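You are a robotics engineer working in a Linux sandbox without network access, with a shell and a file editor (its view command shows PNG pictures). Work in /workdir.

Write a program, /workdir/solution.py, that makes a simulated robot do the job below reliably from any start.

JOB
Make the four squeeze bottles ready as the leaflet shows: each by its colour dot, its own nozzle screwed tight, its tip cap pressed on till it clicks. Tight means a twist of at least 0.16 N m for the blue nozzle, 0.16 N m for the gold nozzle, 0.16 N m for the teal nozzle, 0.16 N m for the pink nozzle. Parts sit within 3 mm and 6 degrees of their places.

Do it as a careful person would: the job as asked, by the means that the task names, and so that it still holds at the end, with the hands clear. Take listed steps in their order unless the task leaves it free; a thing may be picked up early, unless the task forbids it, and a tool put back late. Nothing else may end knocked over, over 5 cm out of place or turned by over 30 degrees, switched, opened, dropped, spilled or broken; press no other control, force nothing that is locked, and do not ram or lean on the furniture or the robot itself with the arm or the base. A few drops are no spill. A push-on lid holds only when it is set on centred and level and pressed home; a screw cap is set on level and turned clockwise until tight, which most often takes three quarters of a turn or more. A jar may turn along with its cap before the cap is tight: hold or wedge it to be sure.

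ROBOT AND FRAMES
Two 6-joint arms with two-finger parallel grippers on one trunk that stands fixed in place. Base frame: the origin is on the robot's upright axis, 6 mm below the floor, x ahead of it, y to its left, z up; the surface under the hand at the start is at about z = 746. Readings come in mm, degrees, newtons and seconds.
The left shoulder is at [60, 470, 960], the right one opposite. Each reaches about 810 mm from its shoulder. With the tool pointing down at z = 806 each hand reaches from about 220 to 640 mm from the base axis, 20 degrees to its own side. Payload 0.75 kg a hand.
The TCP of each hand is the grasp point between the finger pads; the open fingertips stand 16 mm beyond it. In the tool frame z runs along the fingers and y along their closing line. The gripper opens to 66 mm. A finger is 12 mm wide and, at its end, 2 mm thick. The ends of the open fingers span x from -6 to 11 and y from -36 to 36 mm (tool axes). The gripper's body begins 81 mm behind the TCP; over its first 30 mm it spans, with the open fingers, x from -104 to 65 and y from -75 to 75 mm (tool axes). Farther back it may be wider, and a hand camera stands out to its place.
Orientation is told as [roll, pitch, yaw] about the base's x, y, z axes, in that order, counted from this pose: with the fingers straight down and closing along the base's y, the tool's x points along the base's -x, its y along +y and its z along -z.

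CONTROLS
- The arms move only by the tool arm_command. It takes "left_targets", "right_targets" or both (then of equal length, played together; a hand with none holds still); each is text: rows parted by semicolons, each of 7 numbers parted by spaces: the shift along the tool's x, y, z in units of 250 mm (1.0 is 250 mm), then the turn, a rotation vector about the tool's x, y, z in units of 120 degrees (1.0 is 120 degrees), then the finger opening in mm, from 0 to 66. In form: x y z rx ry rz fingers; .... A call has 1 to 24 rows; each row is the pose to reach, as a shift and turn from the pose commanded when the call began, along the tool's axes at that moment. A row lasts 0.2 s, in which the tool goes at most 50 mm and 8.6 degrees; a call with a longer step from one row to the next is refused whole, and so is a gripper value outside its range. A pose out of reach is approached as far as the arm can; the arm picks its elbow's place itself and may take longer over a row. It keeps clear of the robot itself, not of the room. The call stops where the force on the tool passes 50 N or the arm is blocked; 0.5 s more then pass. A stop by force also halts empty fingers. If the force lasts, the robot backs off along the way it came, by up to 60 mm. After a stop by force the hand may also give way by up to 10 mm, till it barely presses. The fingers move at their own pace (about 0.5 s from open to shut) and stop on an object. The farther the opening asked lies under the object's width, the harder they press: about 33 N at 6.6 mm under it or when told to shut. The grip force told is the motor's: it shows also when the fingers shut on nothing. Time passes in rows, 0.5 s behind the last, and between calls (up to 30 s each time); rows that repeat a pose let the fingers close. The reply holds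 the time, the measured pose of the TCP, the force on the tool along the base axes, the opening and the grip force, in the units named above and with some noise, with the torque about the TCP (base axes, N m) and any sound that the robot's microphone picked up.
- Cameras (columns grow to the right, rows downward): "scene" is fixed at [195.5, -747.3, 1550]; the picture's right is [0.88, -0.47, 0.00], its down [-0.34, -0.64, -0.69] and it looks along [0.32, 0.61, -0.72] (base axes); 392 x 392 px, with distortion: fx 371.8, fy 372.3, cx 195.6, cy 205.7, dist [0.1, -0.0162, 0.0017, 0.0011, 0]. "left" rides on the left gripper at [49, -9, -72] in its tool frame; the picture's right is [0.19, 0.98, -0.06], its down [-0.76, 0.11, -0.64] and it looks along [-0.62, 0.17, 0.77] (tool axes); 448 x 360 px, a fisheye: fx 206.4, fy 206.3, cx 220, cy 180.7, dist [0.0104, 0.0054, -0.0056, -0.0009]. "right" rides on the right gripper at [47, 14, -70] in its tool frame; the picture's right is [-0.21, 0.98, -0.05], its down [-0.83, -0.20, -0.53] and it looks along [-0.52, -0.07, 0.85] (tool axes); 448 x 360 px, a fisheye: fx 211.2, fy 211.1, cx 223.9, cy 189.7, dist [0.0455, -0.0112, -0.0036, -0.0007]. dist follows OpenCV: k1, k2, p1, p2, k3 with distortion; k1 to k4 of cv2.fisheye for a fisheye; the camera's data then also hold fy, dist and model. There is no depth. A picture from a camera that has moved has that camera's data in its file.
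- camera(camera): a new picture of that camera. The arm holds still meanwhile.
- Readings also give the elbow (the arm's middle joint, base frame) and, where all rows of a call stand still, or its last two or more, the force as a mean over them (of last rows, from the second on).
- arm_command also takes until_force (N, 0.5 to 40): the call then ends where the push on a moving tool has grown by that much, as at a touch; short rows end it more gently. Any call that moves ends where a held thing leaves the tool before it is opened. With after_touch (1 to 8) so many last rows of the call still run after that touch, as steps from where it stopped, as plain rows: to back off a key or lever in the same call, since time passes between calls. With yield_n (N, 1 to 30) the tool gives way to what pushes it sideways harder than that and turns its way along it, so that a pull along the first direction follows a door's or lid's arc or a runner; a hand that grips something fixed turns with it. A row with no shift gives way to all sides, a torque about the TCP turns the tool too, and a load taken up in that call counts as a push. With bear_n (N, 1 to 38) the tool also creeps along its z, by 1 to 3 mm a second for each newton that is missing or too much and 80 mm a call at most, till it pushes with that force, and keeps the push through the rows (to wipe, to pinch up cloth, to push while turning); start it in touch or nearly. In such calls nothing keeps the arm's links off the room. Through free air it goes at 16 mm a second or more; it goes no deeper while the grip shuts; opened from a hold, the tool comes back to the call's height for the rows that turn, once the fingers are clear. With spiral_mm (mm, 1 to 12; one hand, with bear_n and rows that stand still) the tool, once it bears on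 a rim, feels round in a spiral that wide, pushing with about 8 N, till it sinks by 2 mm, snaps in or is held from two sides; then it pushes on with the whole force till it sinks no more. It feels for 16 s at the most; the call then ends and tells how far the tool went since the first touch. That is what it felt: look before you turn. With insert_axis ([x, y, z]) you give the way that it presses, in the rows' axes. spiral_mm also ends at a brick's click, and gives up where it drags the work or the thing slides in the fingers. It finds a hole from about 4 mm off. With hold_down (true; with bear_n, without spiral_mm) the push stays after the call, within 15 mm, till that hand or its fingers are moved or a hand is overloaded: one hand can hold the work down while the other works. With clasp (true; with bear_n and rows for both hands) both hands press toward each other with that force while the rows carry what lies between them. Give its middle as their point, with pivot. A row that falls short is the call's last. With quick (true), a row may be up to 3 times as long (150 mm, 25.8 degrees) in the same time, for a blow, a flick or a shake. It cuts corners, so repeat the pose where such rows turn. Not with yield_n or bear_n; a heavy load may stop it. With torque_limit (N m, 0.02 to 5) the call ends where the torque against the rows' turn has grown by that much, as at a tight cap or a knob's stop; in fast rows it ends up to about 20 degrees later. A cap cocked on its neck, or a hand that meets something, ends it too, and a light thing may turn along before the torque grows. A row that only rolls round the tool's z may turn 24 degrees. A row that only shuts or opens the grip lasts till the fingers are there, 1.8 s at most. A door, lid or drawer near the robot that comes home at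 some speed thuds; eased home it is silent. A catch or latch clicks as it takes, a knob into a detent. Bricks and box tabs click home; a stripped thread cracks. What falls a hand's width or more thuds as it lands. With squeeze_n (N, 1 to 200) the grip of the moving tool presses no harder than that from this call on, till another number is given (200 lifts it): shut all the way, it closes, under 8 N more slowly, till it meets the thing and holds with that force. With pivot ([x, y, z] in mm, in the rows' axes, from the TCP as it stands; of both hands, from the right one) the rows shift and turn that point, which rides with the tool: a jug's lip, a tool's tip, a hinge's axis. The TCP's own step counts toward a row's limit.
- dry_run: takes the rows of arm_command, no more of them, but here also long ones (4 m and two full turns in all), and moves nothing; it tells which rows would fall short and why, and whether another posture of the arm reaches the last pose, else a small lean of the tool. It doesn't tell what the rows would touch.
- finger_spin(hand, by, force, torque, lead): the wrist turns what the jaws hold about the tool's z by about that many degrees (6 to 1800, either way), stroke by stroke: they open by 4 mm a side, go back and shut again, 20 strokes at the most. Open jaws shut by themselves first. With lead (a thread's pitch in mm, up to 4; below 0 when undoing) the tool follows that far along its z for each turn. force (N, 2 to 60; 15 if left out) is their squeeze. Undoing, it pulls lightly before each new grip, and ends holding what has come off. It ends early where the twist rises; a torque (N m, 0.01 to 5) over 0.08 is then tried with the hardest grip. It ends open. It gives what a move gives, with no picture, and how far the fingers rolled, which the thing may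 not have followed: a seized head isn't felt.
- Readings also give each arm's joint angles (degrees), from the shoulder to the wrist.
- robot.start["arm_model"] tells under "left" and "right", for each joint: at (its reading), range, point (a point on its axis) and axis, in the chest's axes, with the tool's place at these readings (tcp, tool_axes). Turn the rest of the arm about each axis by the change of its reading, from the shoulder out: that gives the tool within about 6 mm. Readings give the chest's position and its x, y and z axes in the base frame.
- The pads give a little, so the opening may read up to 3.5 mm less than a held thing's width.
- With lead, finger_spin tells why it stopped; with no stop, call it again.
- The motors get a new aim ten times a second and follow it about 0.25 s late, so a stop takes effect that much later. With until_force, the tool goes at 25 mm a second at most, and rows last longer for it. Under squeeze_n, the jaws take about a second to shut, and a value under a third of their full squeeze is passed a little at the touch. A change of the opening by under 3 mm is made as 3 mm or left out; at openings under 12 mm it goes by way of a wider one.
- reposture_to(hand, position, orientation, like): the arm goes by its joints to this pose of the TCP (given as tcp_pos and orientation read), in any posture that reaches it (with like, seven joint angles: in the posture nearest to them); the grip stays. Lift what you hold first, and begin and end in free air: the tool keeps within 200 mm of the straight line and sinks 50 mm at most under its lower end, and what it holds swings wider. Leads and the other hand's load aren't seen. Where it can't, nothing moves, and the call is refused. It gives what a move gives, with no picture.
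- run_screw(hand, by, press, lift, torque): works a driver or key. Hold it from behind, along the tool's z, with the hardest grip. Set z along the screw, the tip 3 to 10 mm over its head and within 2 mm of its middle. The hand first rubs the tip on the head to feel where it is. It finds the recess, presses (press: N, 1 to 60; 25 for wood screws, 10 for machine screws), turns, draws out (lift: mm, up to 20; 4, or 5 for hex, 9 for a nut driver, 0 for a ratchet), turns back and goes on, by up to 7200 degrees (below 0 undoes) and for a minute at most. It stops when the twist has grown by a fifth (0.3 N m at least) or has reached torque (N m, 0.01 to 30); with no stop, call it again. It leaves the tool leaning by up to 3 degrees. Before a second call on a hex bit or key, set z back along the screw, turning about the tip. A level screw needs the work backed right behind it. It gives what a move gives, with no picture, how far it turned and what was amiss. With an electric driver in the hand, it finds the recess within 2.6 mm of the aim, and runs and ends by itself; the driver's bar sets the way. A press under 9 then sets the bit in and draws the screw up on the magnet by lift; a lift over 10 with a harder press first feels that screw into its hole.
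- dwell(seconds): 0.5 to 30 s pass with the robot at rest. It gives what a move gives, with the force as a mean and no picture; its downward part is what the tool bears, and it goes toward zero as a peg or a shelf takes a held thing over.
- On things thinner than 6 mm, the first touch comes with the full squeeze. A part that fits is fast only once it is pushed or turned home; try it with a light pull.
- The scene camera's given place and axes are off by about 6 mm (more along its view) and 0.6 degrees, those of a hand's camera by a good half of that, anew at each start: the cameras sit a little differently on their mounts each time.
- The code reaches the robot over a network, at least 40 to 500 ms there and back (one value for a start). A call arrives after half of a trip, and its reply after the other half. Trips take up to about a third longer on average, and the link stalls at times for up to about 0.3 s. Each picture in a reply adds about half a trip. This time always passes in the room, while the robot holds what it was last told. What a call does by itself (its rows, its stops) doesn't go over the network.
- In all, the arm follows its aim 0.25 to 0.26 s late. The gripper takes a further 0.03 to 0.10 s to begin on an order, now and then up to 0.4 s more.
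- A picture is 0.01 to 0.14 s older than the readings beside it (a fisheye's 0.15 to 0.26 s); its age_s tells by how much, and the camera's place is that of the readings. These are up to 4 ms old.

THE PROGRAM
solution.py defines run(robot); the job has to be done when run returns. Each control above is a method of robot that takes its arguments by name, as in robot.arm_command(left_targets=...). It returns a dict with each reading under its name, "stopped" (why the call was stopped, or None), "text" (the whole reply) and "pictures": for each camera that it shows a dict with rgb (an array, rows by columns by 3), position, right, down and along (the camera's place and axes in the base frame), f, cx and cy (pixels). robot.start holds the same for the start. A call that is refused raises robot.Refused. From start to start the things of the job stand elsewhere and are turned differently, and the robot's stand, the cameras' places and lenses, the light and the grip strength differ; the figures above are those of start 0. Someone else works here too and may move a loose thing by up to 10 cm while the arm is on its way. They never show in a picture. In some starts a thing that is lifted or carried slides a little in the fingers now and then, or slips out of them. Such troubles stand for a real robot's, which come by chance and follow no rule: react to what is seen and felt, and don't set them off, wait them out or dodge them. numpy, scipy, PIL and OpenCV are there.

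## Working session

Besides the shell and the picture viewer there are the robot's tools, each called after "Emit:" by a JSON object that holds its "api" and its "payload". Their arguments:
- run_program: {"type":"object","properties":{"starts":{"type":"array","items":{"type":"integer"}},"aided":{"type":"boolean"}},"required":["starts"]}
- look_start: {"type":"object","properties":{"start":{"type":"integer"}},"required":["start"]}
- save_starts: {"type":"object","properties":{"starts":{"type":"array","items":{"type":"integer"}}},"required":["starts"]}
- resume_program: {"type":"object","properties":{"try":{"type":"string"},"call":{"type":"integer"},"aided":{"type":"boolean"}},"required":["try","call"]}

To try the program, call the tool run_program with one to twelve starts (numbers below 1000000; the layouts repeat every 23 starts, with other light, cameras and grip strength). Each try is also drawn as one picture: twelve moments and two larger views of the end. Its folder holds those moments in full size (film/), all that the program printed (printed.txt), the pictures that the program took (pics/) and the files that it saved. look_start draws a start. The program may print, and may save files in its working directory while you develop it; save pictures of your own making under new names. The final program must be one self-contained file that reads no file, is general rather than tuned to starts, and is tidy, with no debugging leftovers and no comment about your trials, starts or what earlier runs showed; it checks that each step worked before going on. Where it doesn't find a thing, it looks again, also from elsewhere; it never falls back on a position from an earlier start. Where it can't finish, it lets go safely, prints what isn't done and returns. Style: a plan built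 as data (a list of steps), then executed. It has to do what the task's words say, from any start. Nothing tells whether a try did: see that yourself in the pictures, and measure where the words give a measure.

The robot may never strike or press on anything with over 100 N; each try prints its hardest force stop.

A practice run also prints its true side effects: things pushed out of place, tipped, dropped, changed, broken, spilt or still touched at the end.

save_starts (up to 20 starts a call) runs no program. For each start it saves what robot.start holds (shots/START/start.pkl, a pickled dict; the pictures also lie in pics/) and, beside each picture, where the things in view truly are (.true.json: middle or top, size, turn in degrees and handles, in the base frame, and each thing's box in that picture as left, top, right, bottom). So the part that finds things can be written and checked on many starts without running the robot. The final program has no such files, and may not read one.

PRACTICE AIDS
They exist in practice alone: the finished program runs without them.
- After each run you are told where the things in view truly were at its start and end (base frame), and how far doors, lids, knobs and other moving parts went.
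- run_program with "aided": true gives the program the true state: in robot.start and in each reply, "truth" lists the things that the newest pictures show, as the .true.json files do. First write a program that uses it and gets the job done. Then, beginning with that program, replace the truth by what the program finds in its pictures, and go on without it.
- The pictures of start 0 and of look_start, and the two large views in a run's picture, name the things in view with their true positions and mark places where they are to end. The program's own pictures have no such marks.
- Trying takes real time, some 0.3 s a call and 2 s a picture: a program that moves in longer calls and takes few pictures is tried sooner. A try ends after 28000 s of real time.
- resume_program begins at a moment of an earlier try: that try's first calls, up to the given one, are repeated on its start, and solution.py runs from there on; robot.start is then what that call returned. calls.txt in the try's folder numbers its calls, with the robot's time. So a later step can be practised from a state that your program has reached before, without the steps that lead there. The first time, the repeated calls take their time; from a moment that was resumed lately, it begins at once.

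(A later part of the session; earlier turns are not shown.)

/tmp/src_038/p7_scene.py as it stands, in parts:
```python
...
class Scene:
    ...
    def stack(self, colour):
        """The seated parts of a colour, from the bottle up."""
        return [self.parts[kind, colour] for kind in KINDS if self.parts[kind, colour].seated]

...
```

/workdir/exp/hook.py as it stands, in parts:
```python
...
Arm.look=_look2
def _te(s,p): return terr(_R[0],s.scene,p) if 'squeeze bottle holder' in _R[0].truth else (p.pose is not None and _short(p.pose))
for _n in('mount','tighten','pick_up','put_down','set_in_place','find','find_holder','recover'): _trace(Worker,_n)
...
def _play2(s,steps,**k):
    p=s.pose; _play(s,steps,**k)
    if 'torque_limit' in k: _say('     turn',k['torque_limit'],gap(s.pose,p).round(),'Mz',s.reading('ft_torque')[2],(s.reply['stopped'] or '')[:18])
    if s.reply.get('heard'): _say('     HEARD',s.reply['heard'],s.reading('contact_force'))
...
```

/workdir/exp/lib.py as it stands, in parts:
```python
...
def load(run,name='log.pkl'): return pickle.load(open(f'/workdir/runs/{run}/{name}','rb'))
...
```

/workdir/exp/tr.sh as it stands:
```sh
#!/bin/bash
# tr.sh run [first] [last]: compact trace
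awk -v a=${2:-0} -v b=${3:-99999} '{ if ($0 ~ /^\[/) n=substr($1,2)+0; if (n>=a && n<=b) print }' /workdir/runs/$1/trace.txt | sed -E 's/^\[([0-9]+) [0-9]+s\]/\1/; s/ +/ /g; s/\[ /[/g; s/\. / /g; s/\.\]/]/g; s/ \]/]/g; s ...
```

View /workdir/v/a.png

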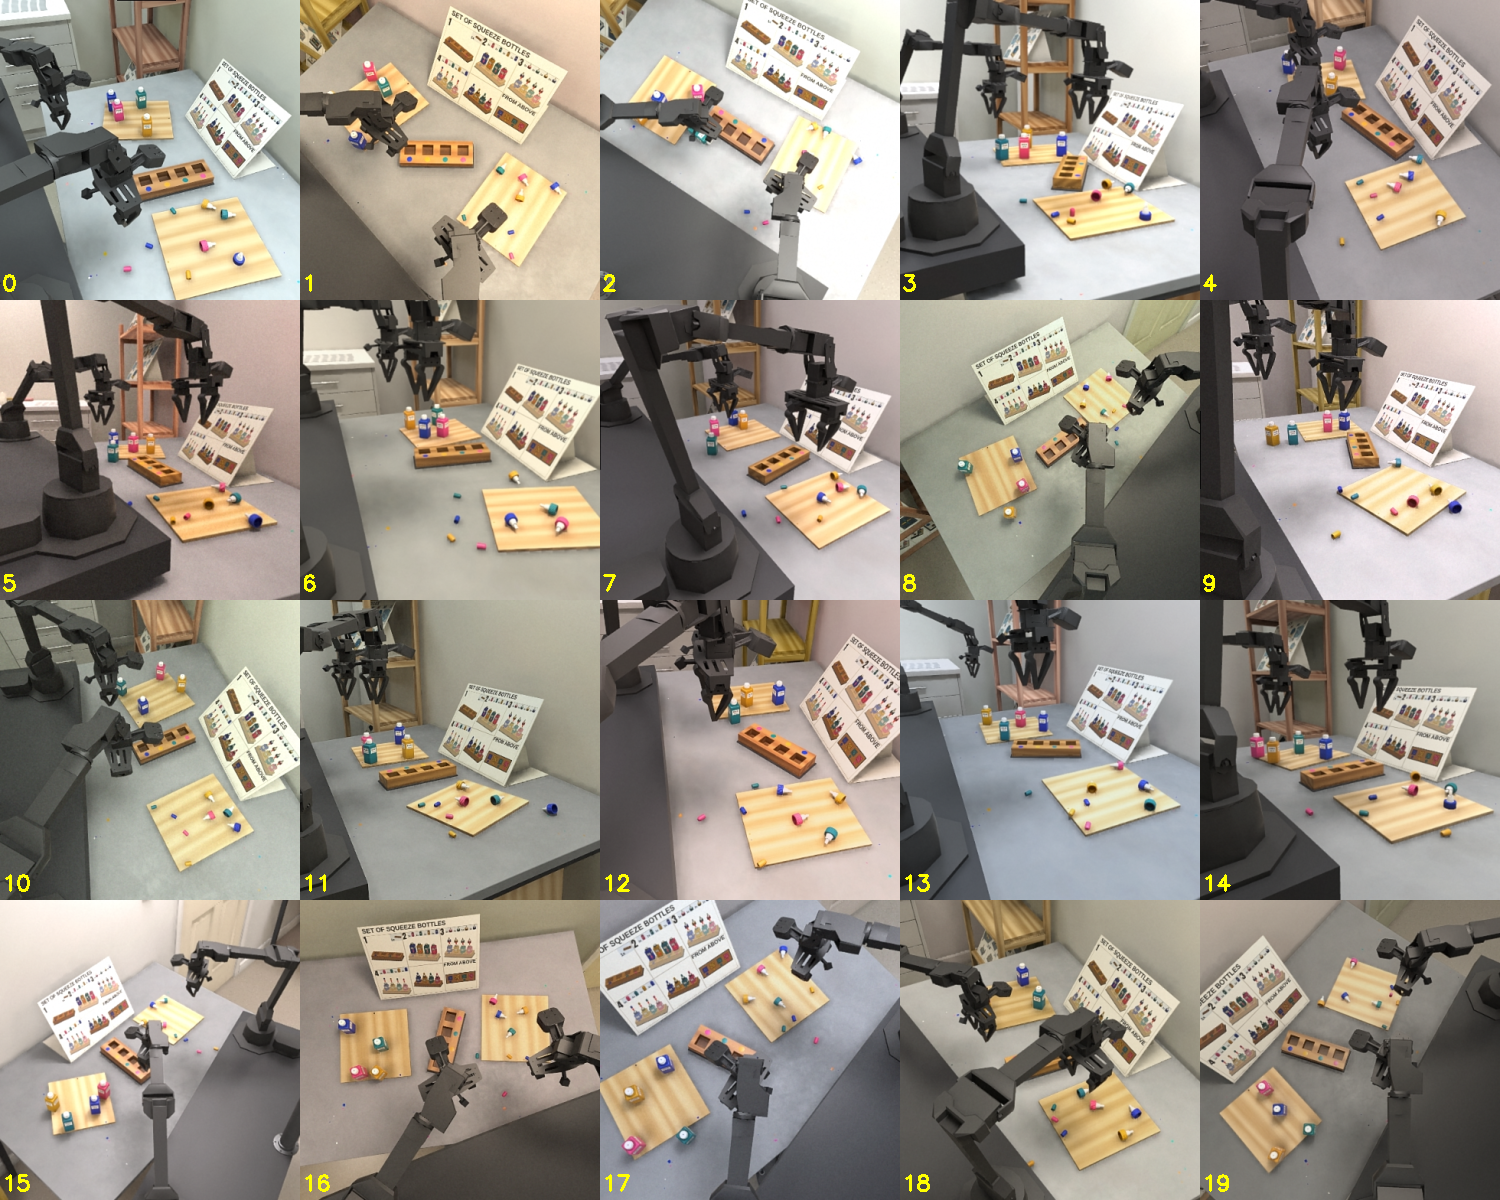

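View /workdir/v/b.png

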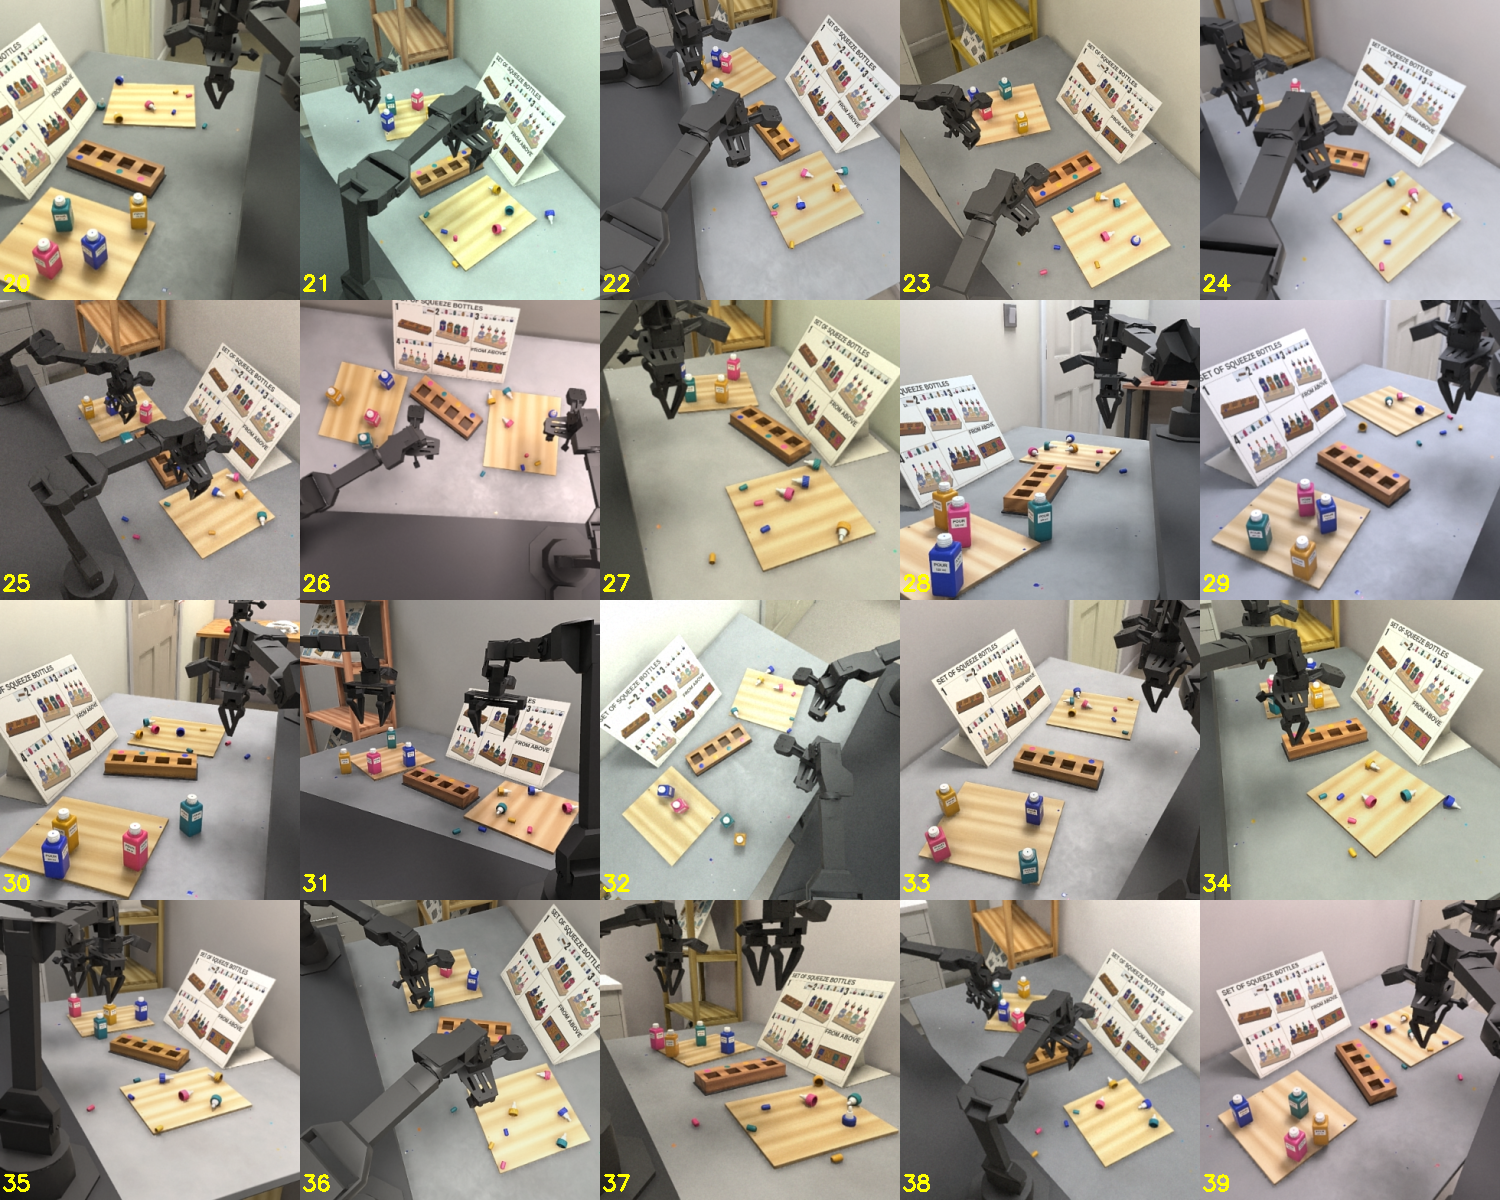

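```bash
cd /workdir && cat > /tmp/m.py <<'EOF'
import pickle,cv2,numpy as np,sys,json,glob
ims=[]
for s in [7,38,21,25,3,0,14,13,18,5,12,22,17,1,4]:
    r=pickle.load(open(f'/workdir/shots/{s}/start.pkl','rb')); p=r['pictures']['scene']; im=np.asarray(p['rgb'],np.uint8)
    xs=np.arange(1150,100,-4.); ys=np.arange(1050,0,-4.); P=np.stack(np.broadcast_arrays(xs[:,None],ys[None],742.),-1)
    L=(P-p['position'])@np.array([p['right'],p['down'],p['along']]).T
    px=cv2.projectPoints(L.reshape(-1,3),np.zeros(3),np.zeros(3),np.array([[p['f'],0,p['cx']],[0,p['fy'],p['cy']],[0,0,1]]),np.array(p['dist']))[0].reshape(len(xs),len(ys),2).astype(np.float32)
    px[np.hypot(L[...,0],L[...,1])>L[...,2]]=-1
    o=cv2.remap(im,px,None,cv2.INTER_LINEAR)
    for y in (600,700): cv2.line(o,((1050-y)//4,0),((1050-y)//4,300),(255,0,0),1)
    for x in (700,900): cv2.line(o,(0,(1150-x)//4),(300,(1150-x)//4),(0,255,0),1)
    cv2.putText(o,str(s%23),(2,250),0,.7,(255,255,0),2); ims.append(o)
while len(ims)%5: ims.append(ims[0]*0)
cv2.imwrite('v/a.png',np.vstack([np.hstack(ims[i:i+5]) for i in range(0,len(ims),5)])[:,:,::-1])
EOF
python3 /tmp/m.py
```

```text
(no output)
```

View /workdir/v/a.png

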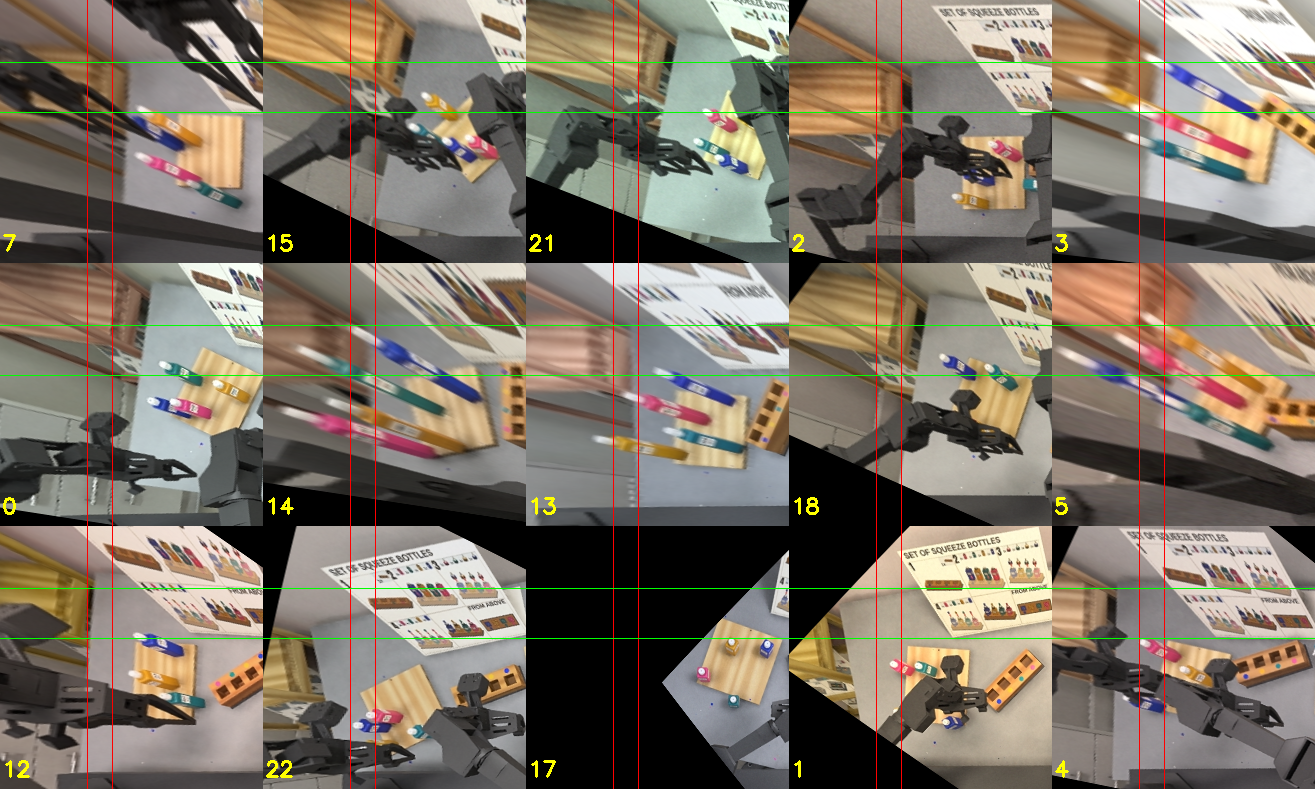

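```bash
cd /workdir && for s in 2 3 6 9 10 11 15 16 20 21; do echo "== $s"; exp/tr.sh 038_start$s | awk '/ tighten /{printf "\n%s %s: ",$1,$3; f=1} / mount /{f=0} f&&/ turn /{gsub(/\]/,"",$9); printf "%s%s%s ", ($3=="0.22"?"F":""), -$9, (/torque|stopped/?"!":"")} f&&/review ->/{sub(/.*review ->/,""); printf "%s",$0}'; echo; done | grep -v '^$' | cut -c1-200
```

```text
== 2
399 teal: 120 120 120 120 120 89! F29 2! F4!  1 ('[-1 0 0] l0/0', np.True_, 723, ([1.6, -1.4, -5.9]))
516 pink: 55! F30 59! F30 56! F30 60! F30 59! F30 55! F30 64! F30 56! F29  1 ('[-1 0 -1] l0/0', np.False_, 702, ([0.8, -1.4, -5]))
666 pink: 32! F28 34! F2!  1 ('[0 3 -1] l0/0', np.True_, 799, ([1 , -1.6, -5]))
760 gold: 140 139 140 140 101! F29 3! F4!  1 ('[1 -1 0] l0/0', np.True_, 696, ([-0.8, 1.9, -3.1]))
875 blue: 140 140 139 139 140 110! F21!  1 ('[1 -1 0] l0/0', np.True_, 829, ([0.1, 2 , -2.6]))
949 blue: 5! F23!  1 ('[1 -2 0] l0/0', np.True_, 857, ([0.5, 2.6, -2.7]))
983 blue: 4! F23!  1 ('[1 0 0] l0/0', np.True_, 885, ([0.5, 2.7, -3.1]))
== 3
461 pink: 40 40 40 40 40 40 40 40 41 40 40 40 40 40 40 25! F4!  1 ('[0 -1 0] l0/0', np.True_, 627, ([1.8, 1.5, -6.7]))
626 teal: 79 80 79 80 79 80 80 69! F4!  1 ('[1 1 1] l0/0', np.True_, 629, ([-1.5, 0.3, -5.5]))
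775 gold: 119 120 120 120 119 20! F4!  1 ('[0 -2 2] l0/0', np.True_, 620, ([-0.2, 1.6, -5.1]))
886 blue: 140 140 139 139 45! F13!  1 ('[1 0 1] l0/0', np.True_, 616, ([-0.1, -0.9, -5.4]))
== 6
437 pink: 40 40 39 40 40 40 40 39 40 39 40 40 41 40 40 40 40 40 40 13! F8!  1 ('[0 -1 1] l0/0', np.True_, 776, ([-0.2, 1.1, -4.1]))
628 teal: 50 50 50 50 50 19! F30 50 50 50 50 50 50 50 50 50 50! F5!  1 ('[-1 -1 2] l0/0', np.True_, 802, ([0.2, 0.9, -4.9]))
805 gold: 100 100 99 99 100 100 99 99 46! F29 F28 F4!  1 ('[-2 -1 1] l0/0', np.True_, 905, ([-0.2, 2.3, -5.2]))
954 blue: 90 90 90 90 90 90 90 90 38! F29 22! F15!  1 ('[-1 -1 0] l0/0', np.True_, 822, ([2.6, 0.5, -5.5]))
== 9
347 pink: 60 60 60 60 60 61 60 60 60 59 61 60 24! F11!  1 ('[0 0 1] l0/0', np.True_, 754, ([0 , -0.4, -5.7]))
557 teal: 50 50 50 50 50 50 50 50 50 50 50 50 50 50 50 3! F3!  1 ('[-2 1 1] l0/0', np.True_, 753, ([2.6, 0.7, -6.6]))
792 gold: 60 60 60 60 60 60 60 60 60 60 60 60 43! F7!  1 ('[-1 2 2] l0/0', np.True_, 768, ([1.9, 0.1, -5.2]))
994 blue: 60 60 60 60 60 60 60 60 60 60 60 60 22! F15!  1 ('[0 0 1] l0/0', np.True_, 754, ([0.9, -1 , -6.7]))
== 10
346 pink: 13! F30 100 100 100 100 100 90! F9!  1 ('[-8 21 -2] l0/0', np.True_, 640, ([1.6, 0 , -4]))
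557 teal: 139 139 140 140 71! F2!  1 ('[0 -1 0] l0/0', np.True_, 631, ([-0.1, 0.6, -5.3]))
== 11
647 gold: 80 80 80 80 80 80 80 49! F4! F8!  1 ('[0 -1 0] l0/0', np.True_, 618, ([0.6, -0.1, -5.6]))
793 teal: 100 100 100 100 100 99! F14! F2!  1 ('[1 0 0] l0/0', np.True_, 614, ([-0.6, 0.5, -4.1]))
899 pink: 130 130 129 130 87! F1! F4! F3!  1 ('[1 -1 0] l0/0', np.True_, 612, ([-0.9, 0.7, -4.4]))
== 15
427 blue: 99 99 99 100 100 100 64! F4!  1 ('[1 -1 -3] l0/0', np.True_, 666, ([0.2, -0.4, -7.2]))
539 gold: 130 130 130 130 129 26! F7!  1 ('[0 1 -3] l0/0', np.True_, 681, ([2.2, -1.1, -5]))
636 teal: 139 139 139 139 101! F3!  1 ('[-1 0 -1] l0/0', np.True_, 661, ([1.9, 1 , -3]))
697 teal: 13! F3!  1 ('[-1 0 -3] l0/0', np.True_, 677, ([2.3, 1.4, -4.5]))
773 pink: 140 139 140 140 83! F11!  1 ('[1 0 -1] l0/0', np.True_, 652, ([-1.5, 1.3, -7.4]))
== 16
354 pink: 50 50 50 50 50 50 50 50 50 50 50 50 49 49 3! F5!  1 ('[4 4 0] l0/0', np.True_, 704, ([-3 , -1.3, -7.1]))
610 teal: 40 40 40 40 40 39 40 40 4! F30 40 40 40 39 40 40 40 39 3! F30 9! F5!  1 ('[10 16 0] l0/0', np.True_, 717, ([2.8, 1.2, -5]))
888 gold: 50 50 49 49 50 50 50 50 50 49 50 50 50 50 
1003 gold: 19! F29 3! F10!  1 ('[-23 9 0] l0/0', np.True_, 754, ([-0.1, -0.5, -6.2]))
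1144 blue: 99 100 100 100 100 100 99 32! F29 99 15! F6!  1 ('[28 168 -5] l0/0', np.True_, 880, ([1.1, -1.1, -9.2]))
== 20
462 blue: 40 40 40 41 40 40 40 40 40 40 41 40 40 40 40 40 40 40 40 9! F30 4! F5!  1 ('[0 0 3] l0/0', np.True_, 808, ([1.9, 0.9, -5.6]))
727 gold: 100 100 100 100 100 100 100 100 13! F3!  1 ('[-1 0 3] l0/0', np.True_, 816, ([0.3, -0.5, -7.6]))
982 pink: 90 90 90 90 90 89 89 89 89! F5!  1 ('[-1 -1 3] l0/0', np.True_, 809, ([1.6, 1.6, -6.1]))
== 21
479 blue: 100 100 100 99 99 99 100 43! F11!  1 ('[-1 -1 0] l0/0', np.True_, 749, ([-1.7, -1.8, -5.3]))
595 gold: 119 120 120 120 119 120 17! F18!  1 ('[1 -1 1] l0/0', np.True_, 751, ([1.2, -1 , -4.4]))
730 teal: 139 140 140 140 140 39! F9!  1 ('[0 1 0] l0/0', np.True_, 746, ([-1.2, 0.2, -5.6]))
833 pink: 140 140 140 140 140 34! F13!  1 ('[1 1 1] l0/0', np.True_, 745, ([0.9, 0.7, -2.8]))
900 pink: 1! F5!  1 ('[1 -1 0] l0/0', np.True_, 751, ([0.8, 0.9, -1.9]))
931 pink: 2! F4!  1 ('[1 -1 0] l0/0', np.True_, 756, ([0.7, 1.2, -1.7]))
966 pink: 1! F6!  1 ('[1 1 1] l0/0', np.True_, 764, ([0.7, 1.7, -1.1]))
997 pink: 2! F4!  1 ('[1 2 0] l0/0', np.True_, 770, ([0.9, 2.2, -0.8]))
1030 pink: 2! F3!  1 ('[1 2 1] l0/0', np.True_, 775, ([1 , 2.6, -0.4]))
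1062 pink: 2! F4!  1 ('[1 2 0] l0/0', np.True_, 781, ([1.2, 3.1, -0.3]))
1096 pink: 2! F6!  1 ('[1 2 0] l0/0', np.True_, 789, ([1.1, 3.2, -0.1]))
```

```bash
cd /workdir && cat > exp/tw.py <<'EOF'
import pickle,sys,numpy as np
# tw.py run a b colour: true holder pose and nozzle turn after each call at which they changed
run,a,b,c=sys.argv[1],int(sys.argv[2]),int(sys.argv[3]),sys.argv[4]; last=None; T={}; o=[]
w=lambda x:(x+180)%360-180
for n,k,kw,r in pickle.load(open(f'/workdir/runs/{run}/moves.pkl','rb')):
    T.update(r['tr'])
    if not all(x in T for x in('squeeze bottle holder',c+' nozzle',c+' squeeze bottle')): continue
    h,N,B=T['squeeze bottle holder'],T[c+' nozzle'],T[c+' squeeze bottle']; s=np.array([h[0],h[1],h[4],N[4]-B[4]])
    if a<=n<=b and last is not None and (np.abs(w(s-last)).max()>1 or 'torque_limit' in kw):
        o.append('%d%s%s h%d,%d,%d n%d'%(n,{.08:'L',.22:'F',None:''}.get(kw.get('torque_limit'),'T'),'!' if r['stopped'] else '',*w(s-last)))
    last=s
print(' | '.join(o).replace(' h0,0,0',''))
EOF
python3 exp/tw.py 038_start2 875 1020 blue; python3 exp/tw.py 038_start2 399 470 teal;python3 exp/tw.py 038_start6 805 900 gold; echo; python3 exp/tw.py 038_start10 346 430 pink; echo; python3 exp/tw.py 038_start16 354 500 pink;  python3 exp/tw.py 038_start16 610 800 teal; python3 exp/tw.py 038_start16 888 1060 gold; python3 exp/tw.py 038_start16 1144 1260 blue
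```

```text
885L n-140 | 886 n-3 | 896L n-137 | 904L n-139 | 911L n-138 | 918L n-140 | 924L! n-110 | 931F! n-8 | 958L! n2 | 965F! h-1,0,0 n0 | 993L! n1 | 1002F! n1
408L n-118 | 413L n-119 | 420L n-119 | 426L n-118 | 433L n-119 | 443L! n-80 | 453F n0 | 463L! n0 | 470F! n0
814L n-97 | 820L n-97 | 827L n-98 | 834L n-99 | 839L n-98 | 845L n-98 | 853L n-99 | 864L n-80 | 871L! n-1 | 883F h0,1,0 n-1 | 893F n-1 | 900F! n-1

358L! h-1,1,0 n-12 | 370F n-28 | 378L n-100 | 385L n-100 | 394L h1,0,0 n-99 | 401L n-98 | 408L h0,-1,0 n-100 | 417L! h-4,14,-9 n-79 | 424F! h-2,7,-5 n-4

363L h0,1,0 n-48 | 368L n-49 | 374L n-48 | 382L n-50 | 387L n-48 | 394L h0,0,1 n-48 | 400L n-49 | 409L h1,0,0 n-51 | 416L n-48 | 424L h0,1,0 n-50 | 435L n-48 | 441L n-49 | 452L n-47 | 458L h2,1,-1 n-23 | 467L! n1 | 479F! h1,2,-1 n0
620L n-39 | 625L n-38 | 632L n-39 | 643L n-40 | 651L n-39 | 661L n-38 | 668L n-40 | 675L n-38 | 676 n-2 | 684 n-7 | 686L! h0,1,0 n-5 | 697F n-29 | 708L n-38 | 719L n-39 | 726L n-37 | 731 n-2 | 733L n-38 | 739L n-38 | 744L n-41 | 751L n-38 | 761L n-29 | 768L! n0 | 776F h8,12,-26 n-1 | 787L! h2,3,-4 n0 | 794F! n0
901L n-50 | 911L h1,-1,-1 n-49 | 920L h0,-1,0 n-48 | 927L n-49 | 932L h1,0,0 n-49 | 937L h0,-1,0 n-51 | 942L n-50 | 947L n-50 | 958L n-50 | 966L n-49 | 971L h1,-1,0 n-50 | 976L n-50 | 981L n-50 | 986L h-9,-8,-6 n-17 | 991L! h2,-3,-1 n0 | 1017L! h-9,2,-16 n0 | 1026F h-13,5,-26 n0 | 1033L! h2,0,-2 n0 | 1039F! h-2,2,-4 n0
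1153L n-99 | 1158L n-97 | 1163L n-99 | 1168L h1,0,0 n-99 | 1173L n-99 | 1179L n-100 | 1184L h-11,9,-10 n-66 | 1190L! h-23,36,-26 n-1 | 1197F h-6,39,-24 n0 | 1204L h63,81,-67 n-1 | 1211L! h-2,1,-1 n0 | 1217F! h2,1,-2 n-1
```

```bash
cd /workdir && cat exp/e4.py | head -40; cat runs/036_start2/printed.txt | cut -c1-220 | tail -12; cat runs/037_start2/printed.txt | cut -c1-220| tail -22; python3 - <<'EOF'
import pickle,numpy as np
for s,a,b in ((2,433,470),(2,918,1002),(6,853,900),(16,1179,1217),(16,452,479),(16,751,794)):
    o=[]
    for n,k,kw,r in pickle.load(open(f'/workdir/runs/038_start{s}/moves.pkl','rb')):
        if a<=n<=b and 'torque_limit' in kw:
            h='left' if 'left_targets' in kw else 'right'; o.append('%d %s%s Mz%.2f f%d w%.1f'%(n,'L' if kw['torque_limit']<.1 else 'F','!' if r['stopped'] else '',r[h+'_ft_torque'][2],r[h+'_finger_force'],r[h+'_grip_width'])); O=r[h+'_orientation']; S=r['stopped']
    print(s,np.round(O),' | '.join(o))
print(S)
EOF
```

```text
FROM=('033_start2',396)
def body(robot,S,sc):
    a=S.arms[1]; p=sc.parts[Nozzle,'teal']; a.set_fingers(36); a.set_fingers(44)
    home=shifted(sc.seat(p),-6*UP); arm,g,tool,span=plan_stroke(sc,p,home); P=tool@g.grip; t=robot.truth
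    def st(h,sq,lim,step=2,sweep=24,pitch=round(wrap(np.degrees(np.arctan2(g.grip[0,2],g.grip[2,2]))-180)),over=6):
        G=across_axis(pitch,h,over); arc=lambda an:P@frame(rotation=about('z',np.negative(an)))@inverse(G)
        a.settle(arc(0)); a.set_fingers(0,sq); w=a.opening; y=t['teal nozzle']['yaw']-t['teal squeeze bottle']['yaw']
        a.trace(arc(np.arange(step,sweep+1,step)),False,torque_limit=lim)
        print(pitch,h,sq,'|',w,a.reading('finger_force'),bool(a.reply['stopped']),round(gap(a.pose,arc(0))[5]),a.reading('ft_torque')[2],wrap(t['teal nozzle']['yaw']-t['teal squeeze bottle']['yaw']-y),t['teal squeeze bottle']['yaw'],t['squeeze bottle holder']['yaw'])
        a.set_fingers(35); a.set_fingers(44)
    st(7,25,.22); st(7,200,.22); st(5,25,.22); st(5,200,.22); st(3,25,.22); st(3,200,.22); st(1,25,.22); st(1,200,.22)
28.5 15.0 -0.05 [(793.0, 1, 91.0), (850.0, 1, -120.0)] True
43.3 0.1 0.02 [(792.0, 0, 89.0), (849.0, 0, -122.0)] False
28.1 22.9 0.03 [(792.0, 0, 90.0), (849.0, 0, -122.0)] False
28.1 23.5 0.28 [(792.0, 0, 86.0), (849.0, 0, -125.0)] False
43.3 0.1 -0.01 [(792.0, 0, 86.0), (849.0, 0, -125.0)] False
28.5 13.3 -0.07 [(792.0, 0, 86.0), (849.0, 0, -125.0)] False
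28.5 14.7 -0.06 [(793.0, 1, 89.0), (849.0, 1, -122.0)] True
43.3 0.1 0.01 [(792.0, 0, 89.0), (849.0, 0, -122.0)] False
28.1 22.1 0.02 [(792.0, 1, 89.0), (849.0, 1, -122.0)] False
28.1 22.7 0.22 [(792.0, 0, 86.0), (849.0, 0, -125.0)] False
20 7 25 | 28.1 23.3 False -23 0.28 -1.0 86.0 88.0
20 7 200 | 28.1 30.1 False -23 0.4 -1.0 86.0 88.0
20 5 25 | 28.1 23.2 False -23 0.37 -1.0 86.0 88.0
20 5 200 | 28.1 29.0 True -11 -0.09 0.0 86.0 88.0
20 3 25 | 28.1 22.0 True -11 -0.03 0.0 86.0 88.0
20 3 200 | 27.8 29.9 True -10 -0.04 0.0 86.0 88.0
20 1 25 | 28.1 21.7 True -12 -0.06 0.0 86.0 88.0
20 1 200 | 27.8 30.0 True -9 -0.09 0.0 86.0 88.0
2 [ -0. -21. 107.] 433 L Mz0.09 f17 w28.1 | 443 L! Mz-0.07 f17 w28.1 | 453 F Mz0.41 f30 w27.8 | 463 L! Mz-0.09 f18 w28.1 | 470 F! Mz-0.06 f29 w27.8
2 [  0.  -1. 117.] 918 L Mz0.06 f17 w27.4 | 924 L! Mz-0.04 f17 w28.1 | 931 F! Mz-0.09 f28 w27.4 | 958 L! Mz-0.20 f16 w28.1 | 965 F! Mz-0.07 f30 w27.4 | 993 L! Mz-0.19 f17 w28.1 | 1002 F! Mz-0.02 f29 w27.4
6 [ -2. -41.  94.] 853 L Mz0.13 f15 w27.5 | 864 L Mz0.30 f17 w27.5 | 871 L! Mz-0.14 f15 w27.2 | 883 F Mz0.53 f33 w26.9 | 893 F Mz0.58 f31 w26.9 | 900 F! Mz-0.15 f33 w27.2
16 [ -2. -30.   3.] 1179 L Mz0.12 f14 w27.1 | 1184 L Mz0.38 f15 w27.4 | 1190 L! Mz-0.01 f15 w27.4 | 1197 F Mz0.34 f31 w27.1 | 1204 L Mz0.41 f16 w27.4 | 1211 L! Mz-0.02 f14 w27.1 | 1217 F! Mz-0.02 f31 w26.9
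16 [ -4. -50.  59.] 452 L Mz0.19 f14 w27.1 | 458 L Mz0.41 f15 w27.6 | 467 L! Mz-0.10 f15 w26.9 | 479 F! Mz-0.12 f31 w26.6
16 [ -3. -40.  58.] 751 L Mz0.06 f14 w26.9 | 761 L Mz0.22 f14 w26.9 | 768 L! Mz-0.04 f15 w27.1 | 776 F Mz0.37 f31 w26.9 | 787 L! Mz-0.05 f14 w26.9 | 794 F! Mz-0.08 f30 w26.6
stopped in row 5 (right hand): the torque grew by the amount asked; the commanded pose is now the measured one
```

```bash
cd /workdir && python3 - <<'EOF'
import pickle,numpy as np
for s in (2,3,6,9,10,11,15,16,20,21):
    o=[]; last=0
    for n,k,kw,r in pickle.load(open(f'/workdir/runs/038_start{s}/moves.pkl','rb')):
        if 'torque_limit' in kw and n<(900 if s==21 else 9999):
            h='left' if 'left_targets' in kw else 'right'
            if n-last>30: o.append('\n%d %d t%d:'%(s,n,np.hypot(*r[h+'_orientation'][:2])))
            last=n; o.append(('F' if kw['torque_limit']>.1 else '')+('!' if r['stopped'] else '%d'%round(100*r[h+'_ft_torque'][2])))
    print(' '.join(o),end='')
EOF
```

```text
2 408 t19: 8 11 13 7 9 ! F41 ! F! 
2 527 t39: ! F19 ! F11 ! F15 ! F12 ! F19 ! F21 ! F17 ! F46 
2 681 t19: ! F37 ! F! 
2 772 t1: 2 10 4 6 ! F21 ! F! 
2 885 t1: 1 4 3 6 6 ! F! ! F! ! F!
3 470 t51: 13 12 12 13 12 6 13 11 5 8 8 11 12 9 12 ! F! 
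3 639 t42: 7 13 6 12 5 10 8 ! F! 
3 787 t31: 8 10 11 12 20 ! F! 
3 895 t2: 4 5 8 11 ! F!
6 448 t51: 15 15 15 15 14 15 19 14 15 15 12 11 15 14 16 12 10 13 21 ! F! 
6 641 t40: 12 12 9 10 10 ! F2 10 18 16 11 11 12 13 10 11 ! F! 
6 814 t40: 13 21 13 20 15 17 13 30 ! F53 F58 F! 
6 963 t30: 12 16 12 10 13 13 16 12 ! F41 ! F!
9 361 t51: 15 19 19 14 19 14 18 11 13 13 14 17 ! F! 
9 567 t40: 11 14 12 15 16 11 11 10 13 8 13 11 12 13 20 ! F! 
9 801 t40: 8 17 8 13 13 12 16 11 14 9 12 11 ! F! 
9 1003 t41: 11 12 16 17 16 14 18 10 13 15 10 13 ! F!
10 358 t29: ! F8 11 11 2 10 10 ! F! 
10 570 t9: 9 3 6 8 ! F!
11 655 t40: 6 9 8 9 8 7 9 ! F! F! 
11 806 t30: 6 10 5 11 10 ! F! F! 
11 910 t20: 10 7 5 9 ! F! F! F!
15 436 t37: 14 13 7 8 11 12 ! F! 
15 553 t26: 13 10 8 10 27 ! F! 
15 644 t6: 2 -2 4 1 ! F! ! F! 
15 783 t3: 4 6 4 3 ! F!
16 363 t50: 13 13 19 15 16 15 16 12 16 9 14 13 19 41 ! F! 
16 620 t40: 11 9 14 7 16 13 12 13 ! F8 10 11 9 9 11 12 6 22 ! F37 ! F! 
16 901 t51: 20 11 19 21 16 15 17 20 15 15 16 15 26 35 ! ! F37 ! F! 
16 1153 t31: 11 12 13 8 13 12 38 ! F34 41 ! F!
20 472 t38: 17 12 12 13 13 16 9 8 13 14 14 13 11 14 11 12 13 15 13 ! F22 ! F! 
20 737 t39: 17 15 14 16 18 22 19 34 ! F! 
20 996 t37: 4 11 14 9 19 10 10 11 ! F!
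21 489 t40: 15 17 14 15 15 22 9 ! F! 
21 607 t21: 10 4 9 10 10 9 ! F! 
21 740 t1: 3 0 5 1 3 ! F! 
21 844 t1: 7 4 1 5 -5 ! F!
```

```bash
cd /workdir && python3 - <<'EOF'
import pickle,numpy as np
for s in (2,3,6,9,10,11,15,16,19,20,21):
    print(s,[n for n,k,kw,r in pickle.load(open(f'/workdir/runs/038_start{s}/moves.pkl','rb')) if kw.get('squeeze_n')==8],end='; ')
EOF
echo; exp/tr.sh 038_start10 425 956 | grep -v "fit release\|turn 0\|close_on ->.* 17 \|close_on ->.* 200 " | cut -c1-110 | head -150
```

```text
2 []; 3 []; 6 []; 9 []; 10 []; 11 []; 15 []; 16 [345]; 19 []; 20 []; 21 []; 
433 fit track_holder q0.15/39 [1.1 0.3 0.1 0 0 0.3]
433 fit track_stack q0.70/197 [-2.1 -1.2 0.8 0.1 -0.1 -9.9]
433 fit review q0.76/114 [0.7 0 0.6 0 0.1 0]
433 review -> 1 ('[-8 21 -2] l0/0', np.True_, 640, ([1.6, 0 , -4]))
433 mount teal nozzle
440 find gold nozzle 
449 inspect -> [-1 21 -1] l90/90
449 pick_up R teal nozzle pitch120/w28 [674 -216 763] t31
453 fit reach_over q0.80/93 [-2.9 -1.3 -3.7 0.1 -0.2 -0.3]
461 close_on -> w-1.7 [3 2.1 5.2 0.2 -0.6 0.1]
463 fit check_grip q0.00/53 [0 0 0]
463 check_grip -> ('[-1 21 2] l104/112', ([-7 , -0.1, 11.2]))
463 put_down R [330 -11 751] t44
466 fit check_grip q0.70/44 [0 0 0 -0.1 -0.1 -0.1]
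466 check_grip -> ('[-6 22 5] l90/98', ([-7 , -0.1, 11.2]))
470 lower -> 4.41 [1.3 0.3 4.4 0.1 0 0]
484 inspect -> [-6 21 -1] l114/114
484 pick_up L teal nozzle pitch70/w28 [321 13 754] t48
487 fit reach_over q0.79/106 [0 -0.4 0 0.2 0.1 -0.1]
490 close_on -> w-1.2 [0.2 -0.5 -0.5 -0.2 0.1 0]
492 fit check_grip q0.64/76 [0 -1 0.4 0.2 0 -0.3]
492 check_grip -> ('[-5 19 0] l114/114', ([2.5, 0.5, 8.2]))
492 set_in_place L [541 145 844] t69
497 fit check_grip q0.86/76 [0.1 0 0 -0.2 -0.1 0]
497 check_grip -> ('[-5 20 0] l0/0', ([2.5, 0.5, 8.2]))
497 fit track_holder q0.26/8 [2.9 0.1 1.3 0.1 -0.1 -0.4]
497 fit track_stack q0.17/87 [-0.5 1.1 -1.8]
Setback: the seat of the teal nozzle has moved
497 recover
499 fit check_grip q0.86/75 [0 0 0]
499 check_grip -> ('[-5 20 0] l0/0', ([2.5, 0.5, 8.2]))
499 find_holder
510 fit track_holder q0.24/224 [-2.4 -2.8 -0.3 0 0 -1.3]
510 fit track_holder q0.48/172 [0.5 -3.4 0.9 0 0 -0.6]
510 fit track_holder q0.48/172 [0.6 -3.4 0.9 0 0 -0.8]
510 fit track_holder q0.49/173 [0.3 -3.8 1.1 0 0 -0.3]
510 fit track_holder q0.49/169 [0.4 -3.5 0.9 0 0 -0.6]
510 fit track_holder q0.49/173 [0.3 -3.5 1 0 0 -0.6]
510 fit track_holder q0.49/171 [0.4 -3.3 0.9 0 0 -0.8]
510 fit track_holder q0.19/256 [-0.7 0.9 -0.2 0 -0.1 -1.9]
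510 fit track_holder q0.19/257 [-0.8 0.9 -0.2 0 -0.1 -1.9]
510 fit track_holder q0.49/169 [0.6 -3.4 0.9 0 0 -0.7]
510 fit track_holder q0.49/172 [0.4 -3.3 0.8 0 0 -0.6]
510 fit track_holder q0.49/172 [0.3 -3.5 0.9 0 0 -0.6]
510 fit track_holder q0.49/172 [0.2 -3.5 1 0 0 -0.4]
510 fit track_holder q0.26/243 [0 -3.5 0 0 0 -0.6]
510 fit track_holder q0.26/240 [-0.2 -3.5 0.1 0 0 -0.6]
510 fit track_holder q0.49/173 [0.3 -3.4 1 0 0 -0.6]
510 fit track_holder q0.50/170 [0.3 -3.4 1 0 0 -0.5]
510 fit track_holder q0.25/215 [-1.5 -4.1 0.5 0 -0.1 -0.4]
510 fit track_holder q0.29/216 [0.3 -3.6 -0.1 0 0 -0.4]
510 fit track_holder q0.49/172 [0.7 -3.5 0.9 0 0 -0.6]
510 fit track_holder q0.49/172 [0.4 -3.5 0.9 0 0 -0.3]
510 fit track_holder q0.49/173 [0.7 -3.8 1 0 0 -0.4]
510 fit track_holder q0.50/170 [0.7 -3.7 0.9 0 0 -0.3]
510 fit track_holder q0.36/203 [-3.1 -2.6 0.9 0 0 3.5]
510 fit track_holder q0.37/179 [-2.8 2.4 1.1 0 0 0.9]
510 fit track_holder q0.36/203 [-3.1 -2.5 0.8 0 -0.1 3.3]
510 fit track_holder q0.38/178 [-2.9 2.9 1 0 0 1]
510 fit track_holder q0.13/223 [-0.3 1.6 0.1 0 0 -1.3]
510 fit track_holder q0.12/215 [2 2.5 -0.1 0 0 -0.9]
510 fit track_holder q0.55/161 [-0.2 0.2 1.3 0 0 -0.2]
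510 put_down L [363 280 755] t20
513 fit check_grip q0.61/74 [0.2 0 0.1 -0.7 0.4 0]
513 check_grip -> ('[-1 0 0] l91/90', ([2.4, 0.4, 8.1]))
518 lower -> 1.91 [0.3 -0.4 1.9 -0.1 0 0]
523 mount teal nozzle
530 inspect -> [0 0 0] l114/113
530 pick_up L teal nozzle pitch80/w28 [370 288 757] t33
533 fit reach_over q0.73/104 [-2.2 -0.1 0.2 0.2 0 0.3]
536 close_on -> w-0.9 [0.5 -0.4 -1.1 -0.1 -0.2 0]
538 fit check_grip q0.62/69 [0.5 1.6 0 0.9 -0.5 0]
538 check_grip -> ('[-1 0 0] l113/113', ([0.9, 0.4, 6.7]))
538 set_in_place L [539 158 841] t78
542 fit check_grip q0.73/71 [0 -0.1 -0.1 -0.7 -0.2 0]
542 check_grip -> ('[1 1 0] l1/0', ([0.9, 0.4, 6.8]))
542 fit track_holder q0.32/5 [0.8 2.1 -0.1 0 0 0.6]
542 fit track_stack q0.42/83 [0.3 0.3 -0.2]
548 lower -> -0.363 [0 0.2 -0.4 -0.1 -0.2 -0.1]
549 press -> 1 
557 fit track_holder q0.80/54 [-0.5 1.5 -0.7 0 0.1 -0.2]
557 fit track_stack q0.79/211 [-1.6 -1.3 -1.2 0 0 -0.2]
557 fit review q0.78/137 [-0.1 0.3 -0.4 0 0.1 -0.2]
557 review -> 1 ('[-1 -1 -1] l0/0', False, 0, ([0 , 0.5, -0.8]))
557 tighten teal nozzle
560 fit track_stack q0.56/91 [-0.6 0.5 0]
568 close_on -> w-0.9 [0.8 0.5 5 -0.3 -0.7 0]
579 close_on -> w-1.4 [-0.6 0.1 1.1 -0.1 0.1 -0.1]
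584 close_on -> w-1.2 [0.2 -0.3 -0.8 0.3 0.1 -0.1]
591 close_on -> w-0.9 [0.9 -0.7 2 -0.1 -0.4 0.1]
599 close_on -> w-1.2 [0.1 -1 -1.1 0 0 -0.2]
605 close_on -> w-1.2 [-0.2 0 -0.2 0.3 0.2 0.1]
616 fit track_holder q0.75/44 [-1.5 2.9 -0.3 0 0 -3.7]
616 fit track_stack q0.73/189 [1.3 -1.7 0.8 0.2 0 -0.7]
616 fit review q0.73/123 [-0.1 0.2 0.7 0 0 0.1]
616 review -> 1 ('[0 -1 0] l0/0', np.True_, 631, ([-0.1, 0.6, -5.3]))
616 mount gold nozzle
624 inspect -> [5 1 1] l114/114
624 pick_up R gold nozzle pitch100/w28 [635 -149 767] t23
627 fit reach_over q0.68/95 [-0.5 -0.9 0 -0.1 -0.2 0.3]
Setback: the fingers did not get a proper hold of the gold nozzle
635 recover
637 find_holder
647 fit track_holder q0.82/128 [2.3 -1.5 -0.2 0 0.1 -0.6]
647 mount gold nozzle
662 inspect -> [3 1 0] l114/114
662 pick_up R gold nozzle pitch70/w28 [650 -170 763] t45
665 fit reach_over q0.81/105 [-0.8 1.5 0 -0.3 0.1 0.2]
673 close_on -> w-1.7 [3.6 1.2 0.2 0.1 -0.6 0.1]
675 fit check_grip q0.78/72 [0.1 0.7 0.1 0.1 0 -0.2]
675 check_grip -> ('[2 3 0] l114/114', ([0.1, -0.3, 6.5]))
675 set_in_place R [477 151 841] t69
679 fit check_grip q0.60/70 [0 0 -0.1 1 -0.2 0]
679 check_grip -> ('[-1 3 4] l1/1', ([0.2, -0.2, 6.5]))
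679 fit track_holder q0.18/27 [0.6 0.7 0.5 0 0 0.2]
679 fit track_stack q0.30/100 [-1.8 0.1 -1.7]
683 lower -> 13.3 [1.9 1 13.3 0.8 0.4 -0.4]
689 fit check_grip q0.73/71 [0 0 0 0.5 -0.1 0]
689 check_grip -> ('[0 3 4] l1/1', ([0.2, -0.2, 6.5]))
689 fit came_along q0.34/96 [-1.3 1.3 1.1]
689 fit came_along q0.23/103 [-2.1 1.1 -0.2]
689 fit track_holder q0.36/30 [2.1 -0.9 1.5 0 -0.1 -0.1]
689 fit track_stack q0.34/96 [-1.3 1.3 1.1]
693 lower -> 13.1 [0.7 1.8 13.1 1 0.8 -0.4]
699 fit check_grip q0.72/71 [-0.1 0 0 0.1 0 0]
699 check_grip -> ('[-1 2 4] l2/2', ([0.2, -0.1, 6.5]))
699 fit came_along q0.19/95 [0.7 0 0.6]
699 fit came_along q0.18/103 [-1.8 0.7 -0.4]
699 fit track_holder q0.33/29 [1.6 -0.8 1.1 0 -0.1 0.1]
699 fit track_stack q0.32/96 [-1 1.8 1.9]
703 lower -> 13.4 [0.4 2.5 13.4 0.7 0.4 0]
710 fit check_grip q0.75/70 [0 0 0 0.4 -0.2 0]
710 check_grip -> ('[-1 3 4] l1/1', ([0.2, -0.1, 6.4]))
710 fit came_along q0.29/98 [-2.5 0.5 -1.6]
710 fit came_along q0.20/102 [-0.6 1.2 1.2]
710 fit track_holder q0.37/30 [2.4 -0.6 1.6 0 -0.1 0.1]
710 fit track_stack q0.34/99 [-1.3 1.7 1.5]
716 lower -> 4.84 [0.2 1.4 4.8 0.9 0.2 0.1]
722 fit check_grip q0.50/71 [-0.1 0.1 -0.2 0.5 -0.4 0]
722 check_grip -> ('[5 13 9] l9/1', ([-8.4, -0.9, 13.8]))
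722 fit came_along q0.11/99 [0.4 0.6 1.4]
722 fit came_along q0.17/82 [-0.8 0.7 0.3]
722 fit track_holder q0.14/30 [1.2 -3.2 0.6 0 -0.1 -0.2]
722 fit track_stack q0.14/101 [-0.8 1.9 2.4]
Setback: the seat of the gold nozzle has moved
722 recover
724 fit check_grip q0.60/80 [0.2 -0.1 -0.1 -0.3 -0.4 -0.1]
724 check_grip -> ('[5 14 8] l9/1', ([-8.3, -1.1, 13.8]))
724 find_holder
Setback: stopped in row 8 (right hand): the arm was blocked; the commanded pose is now the measured one
```

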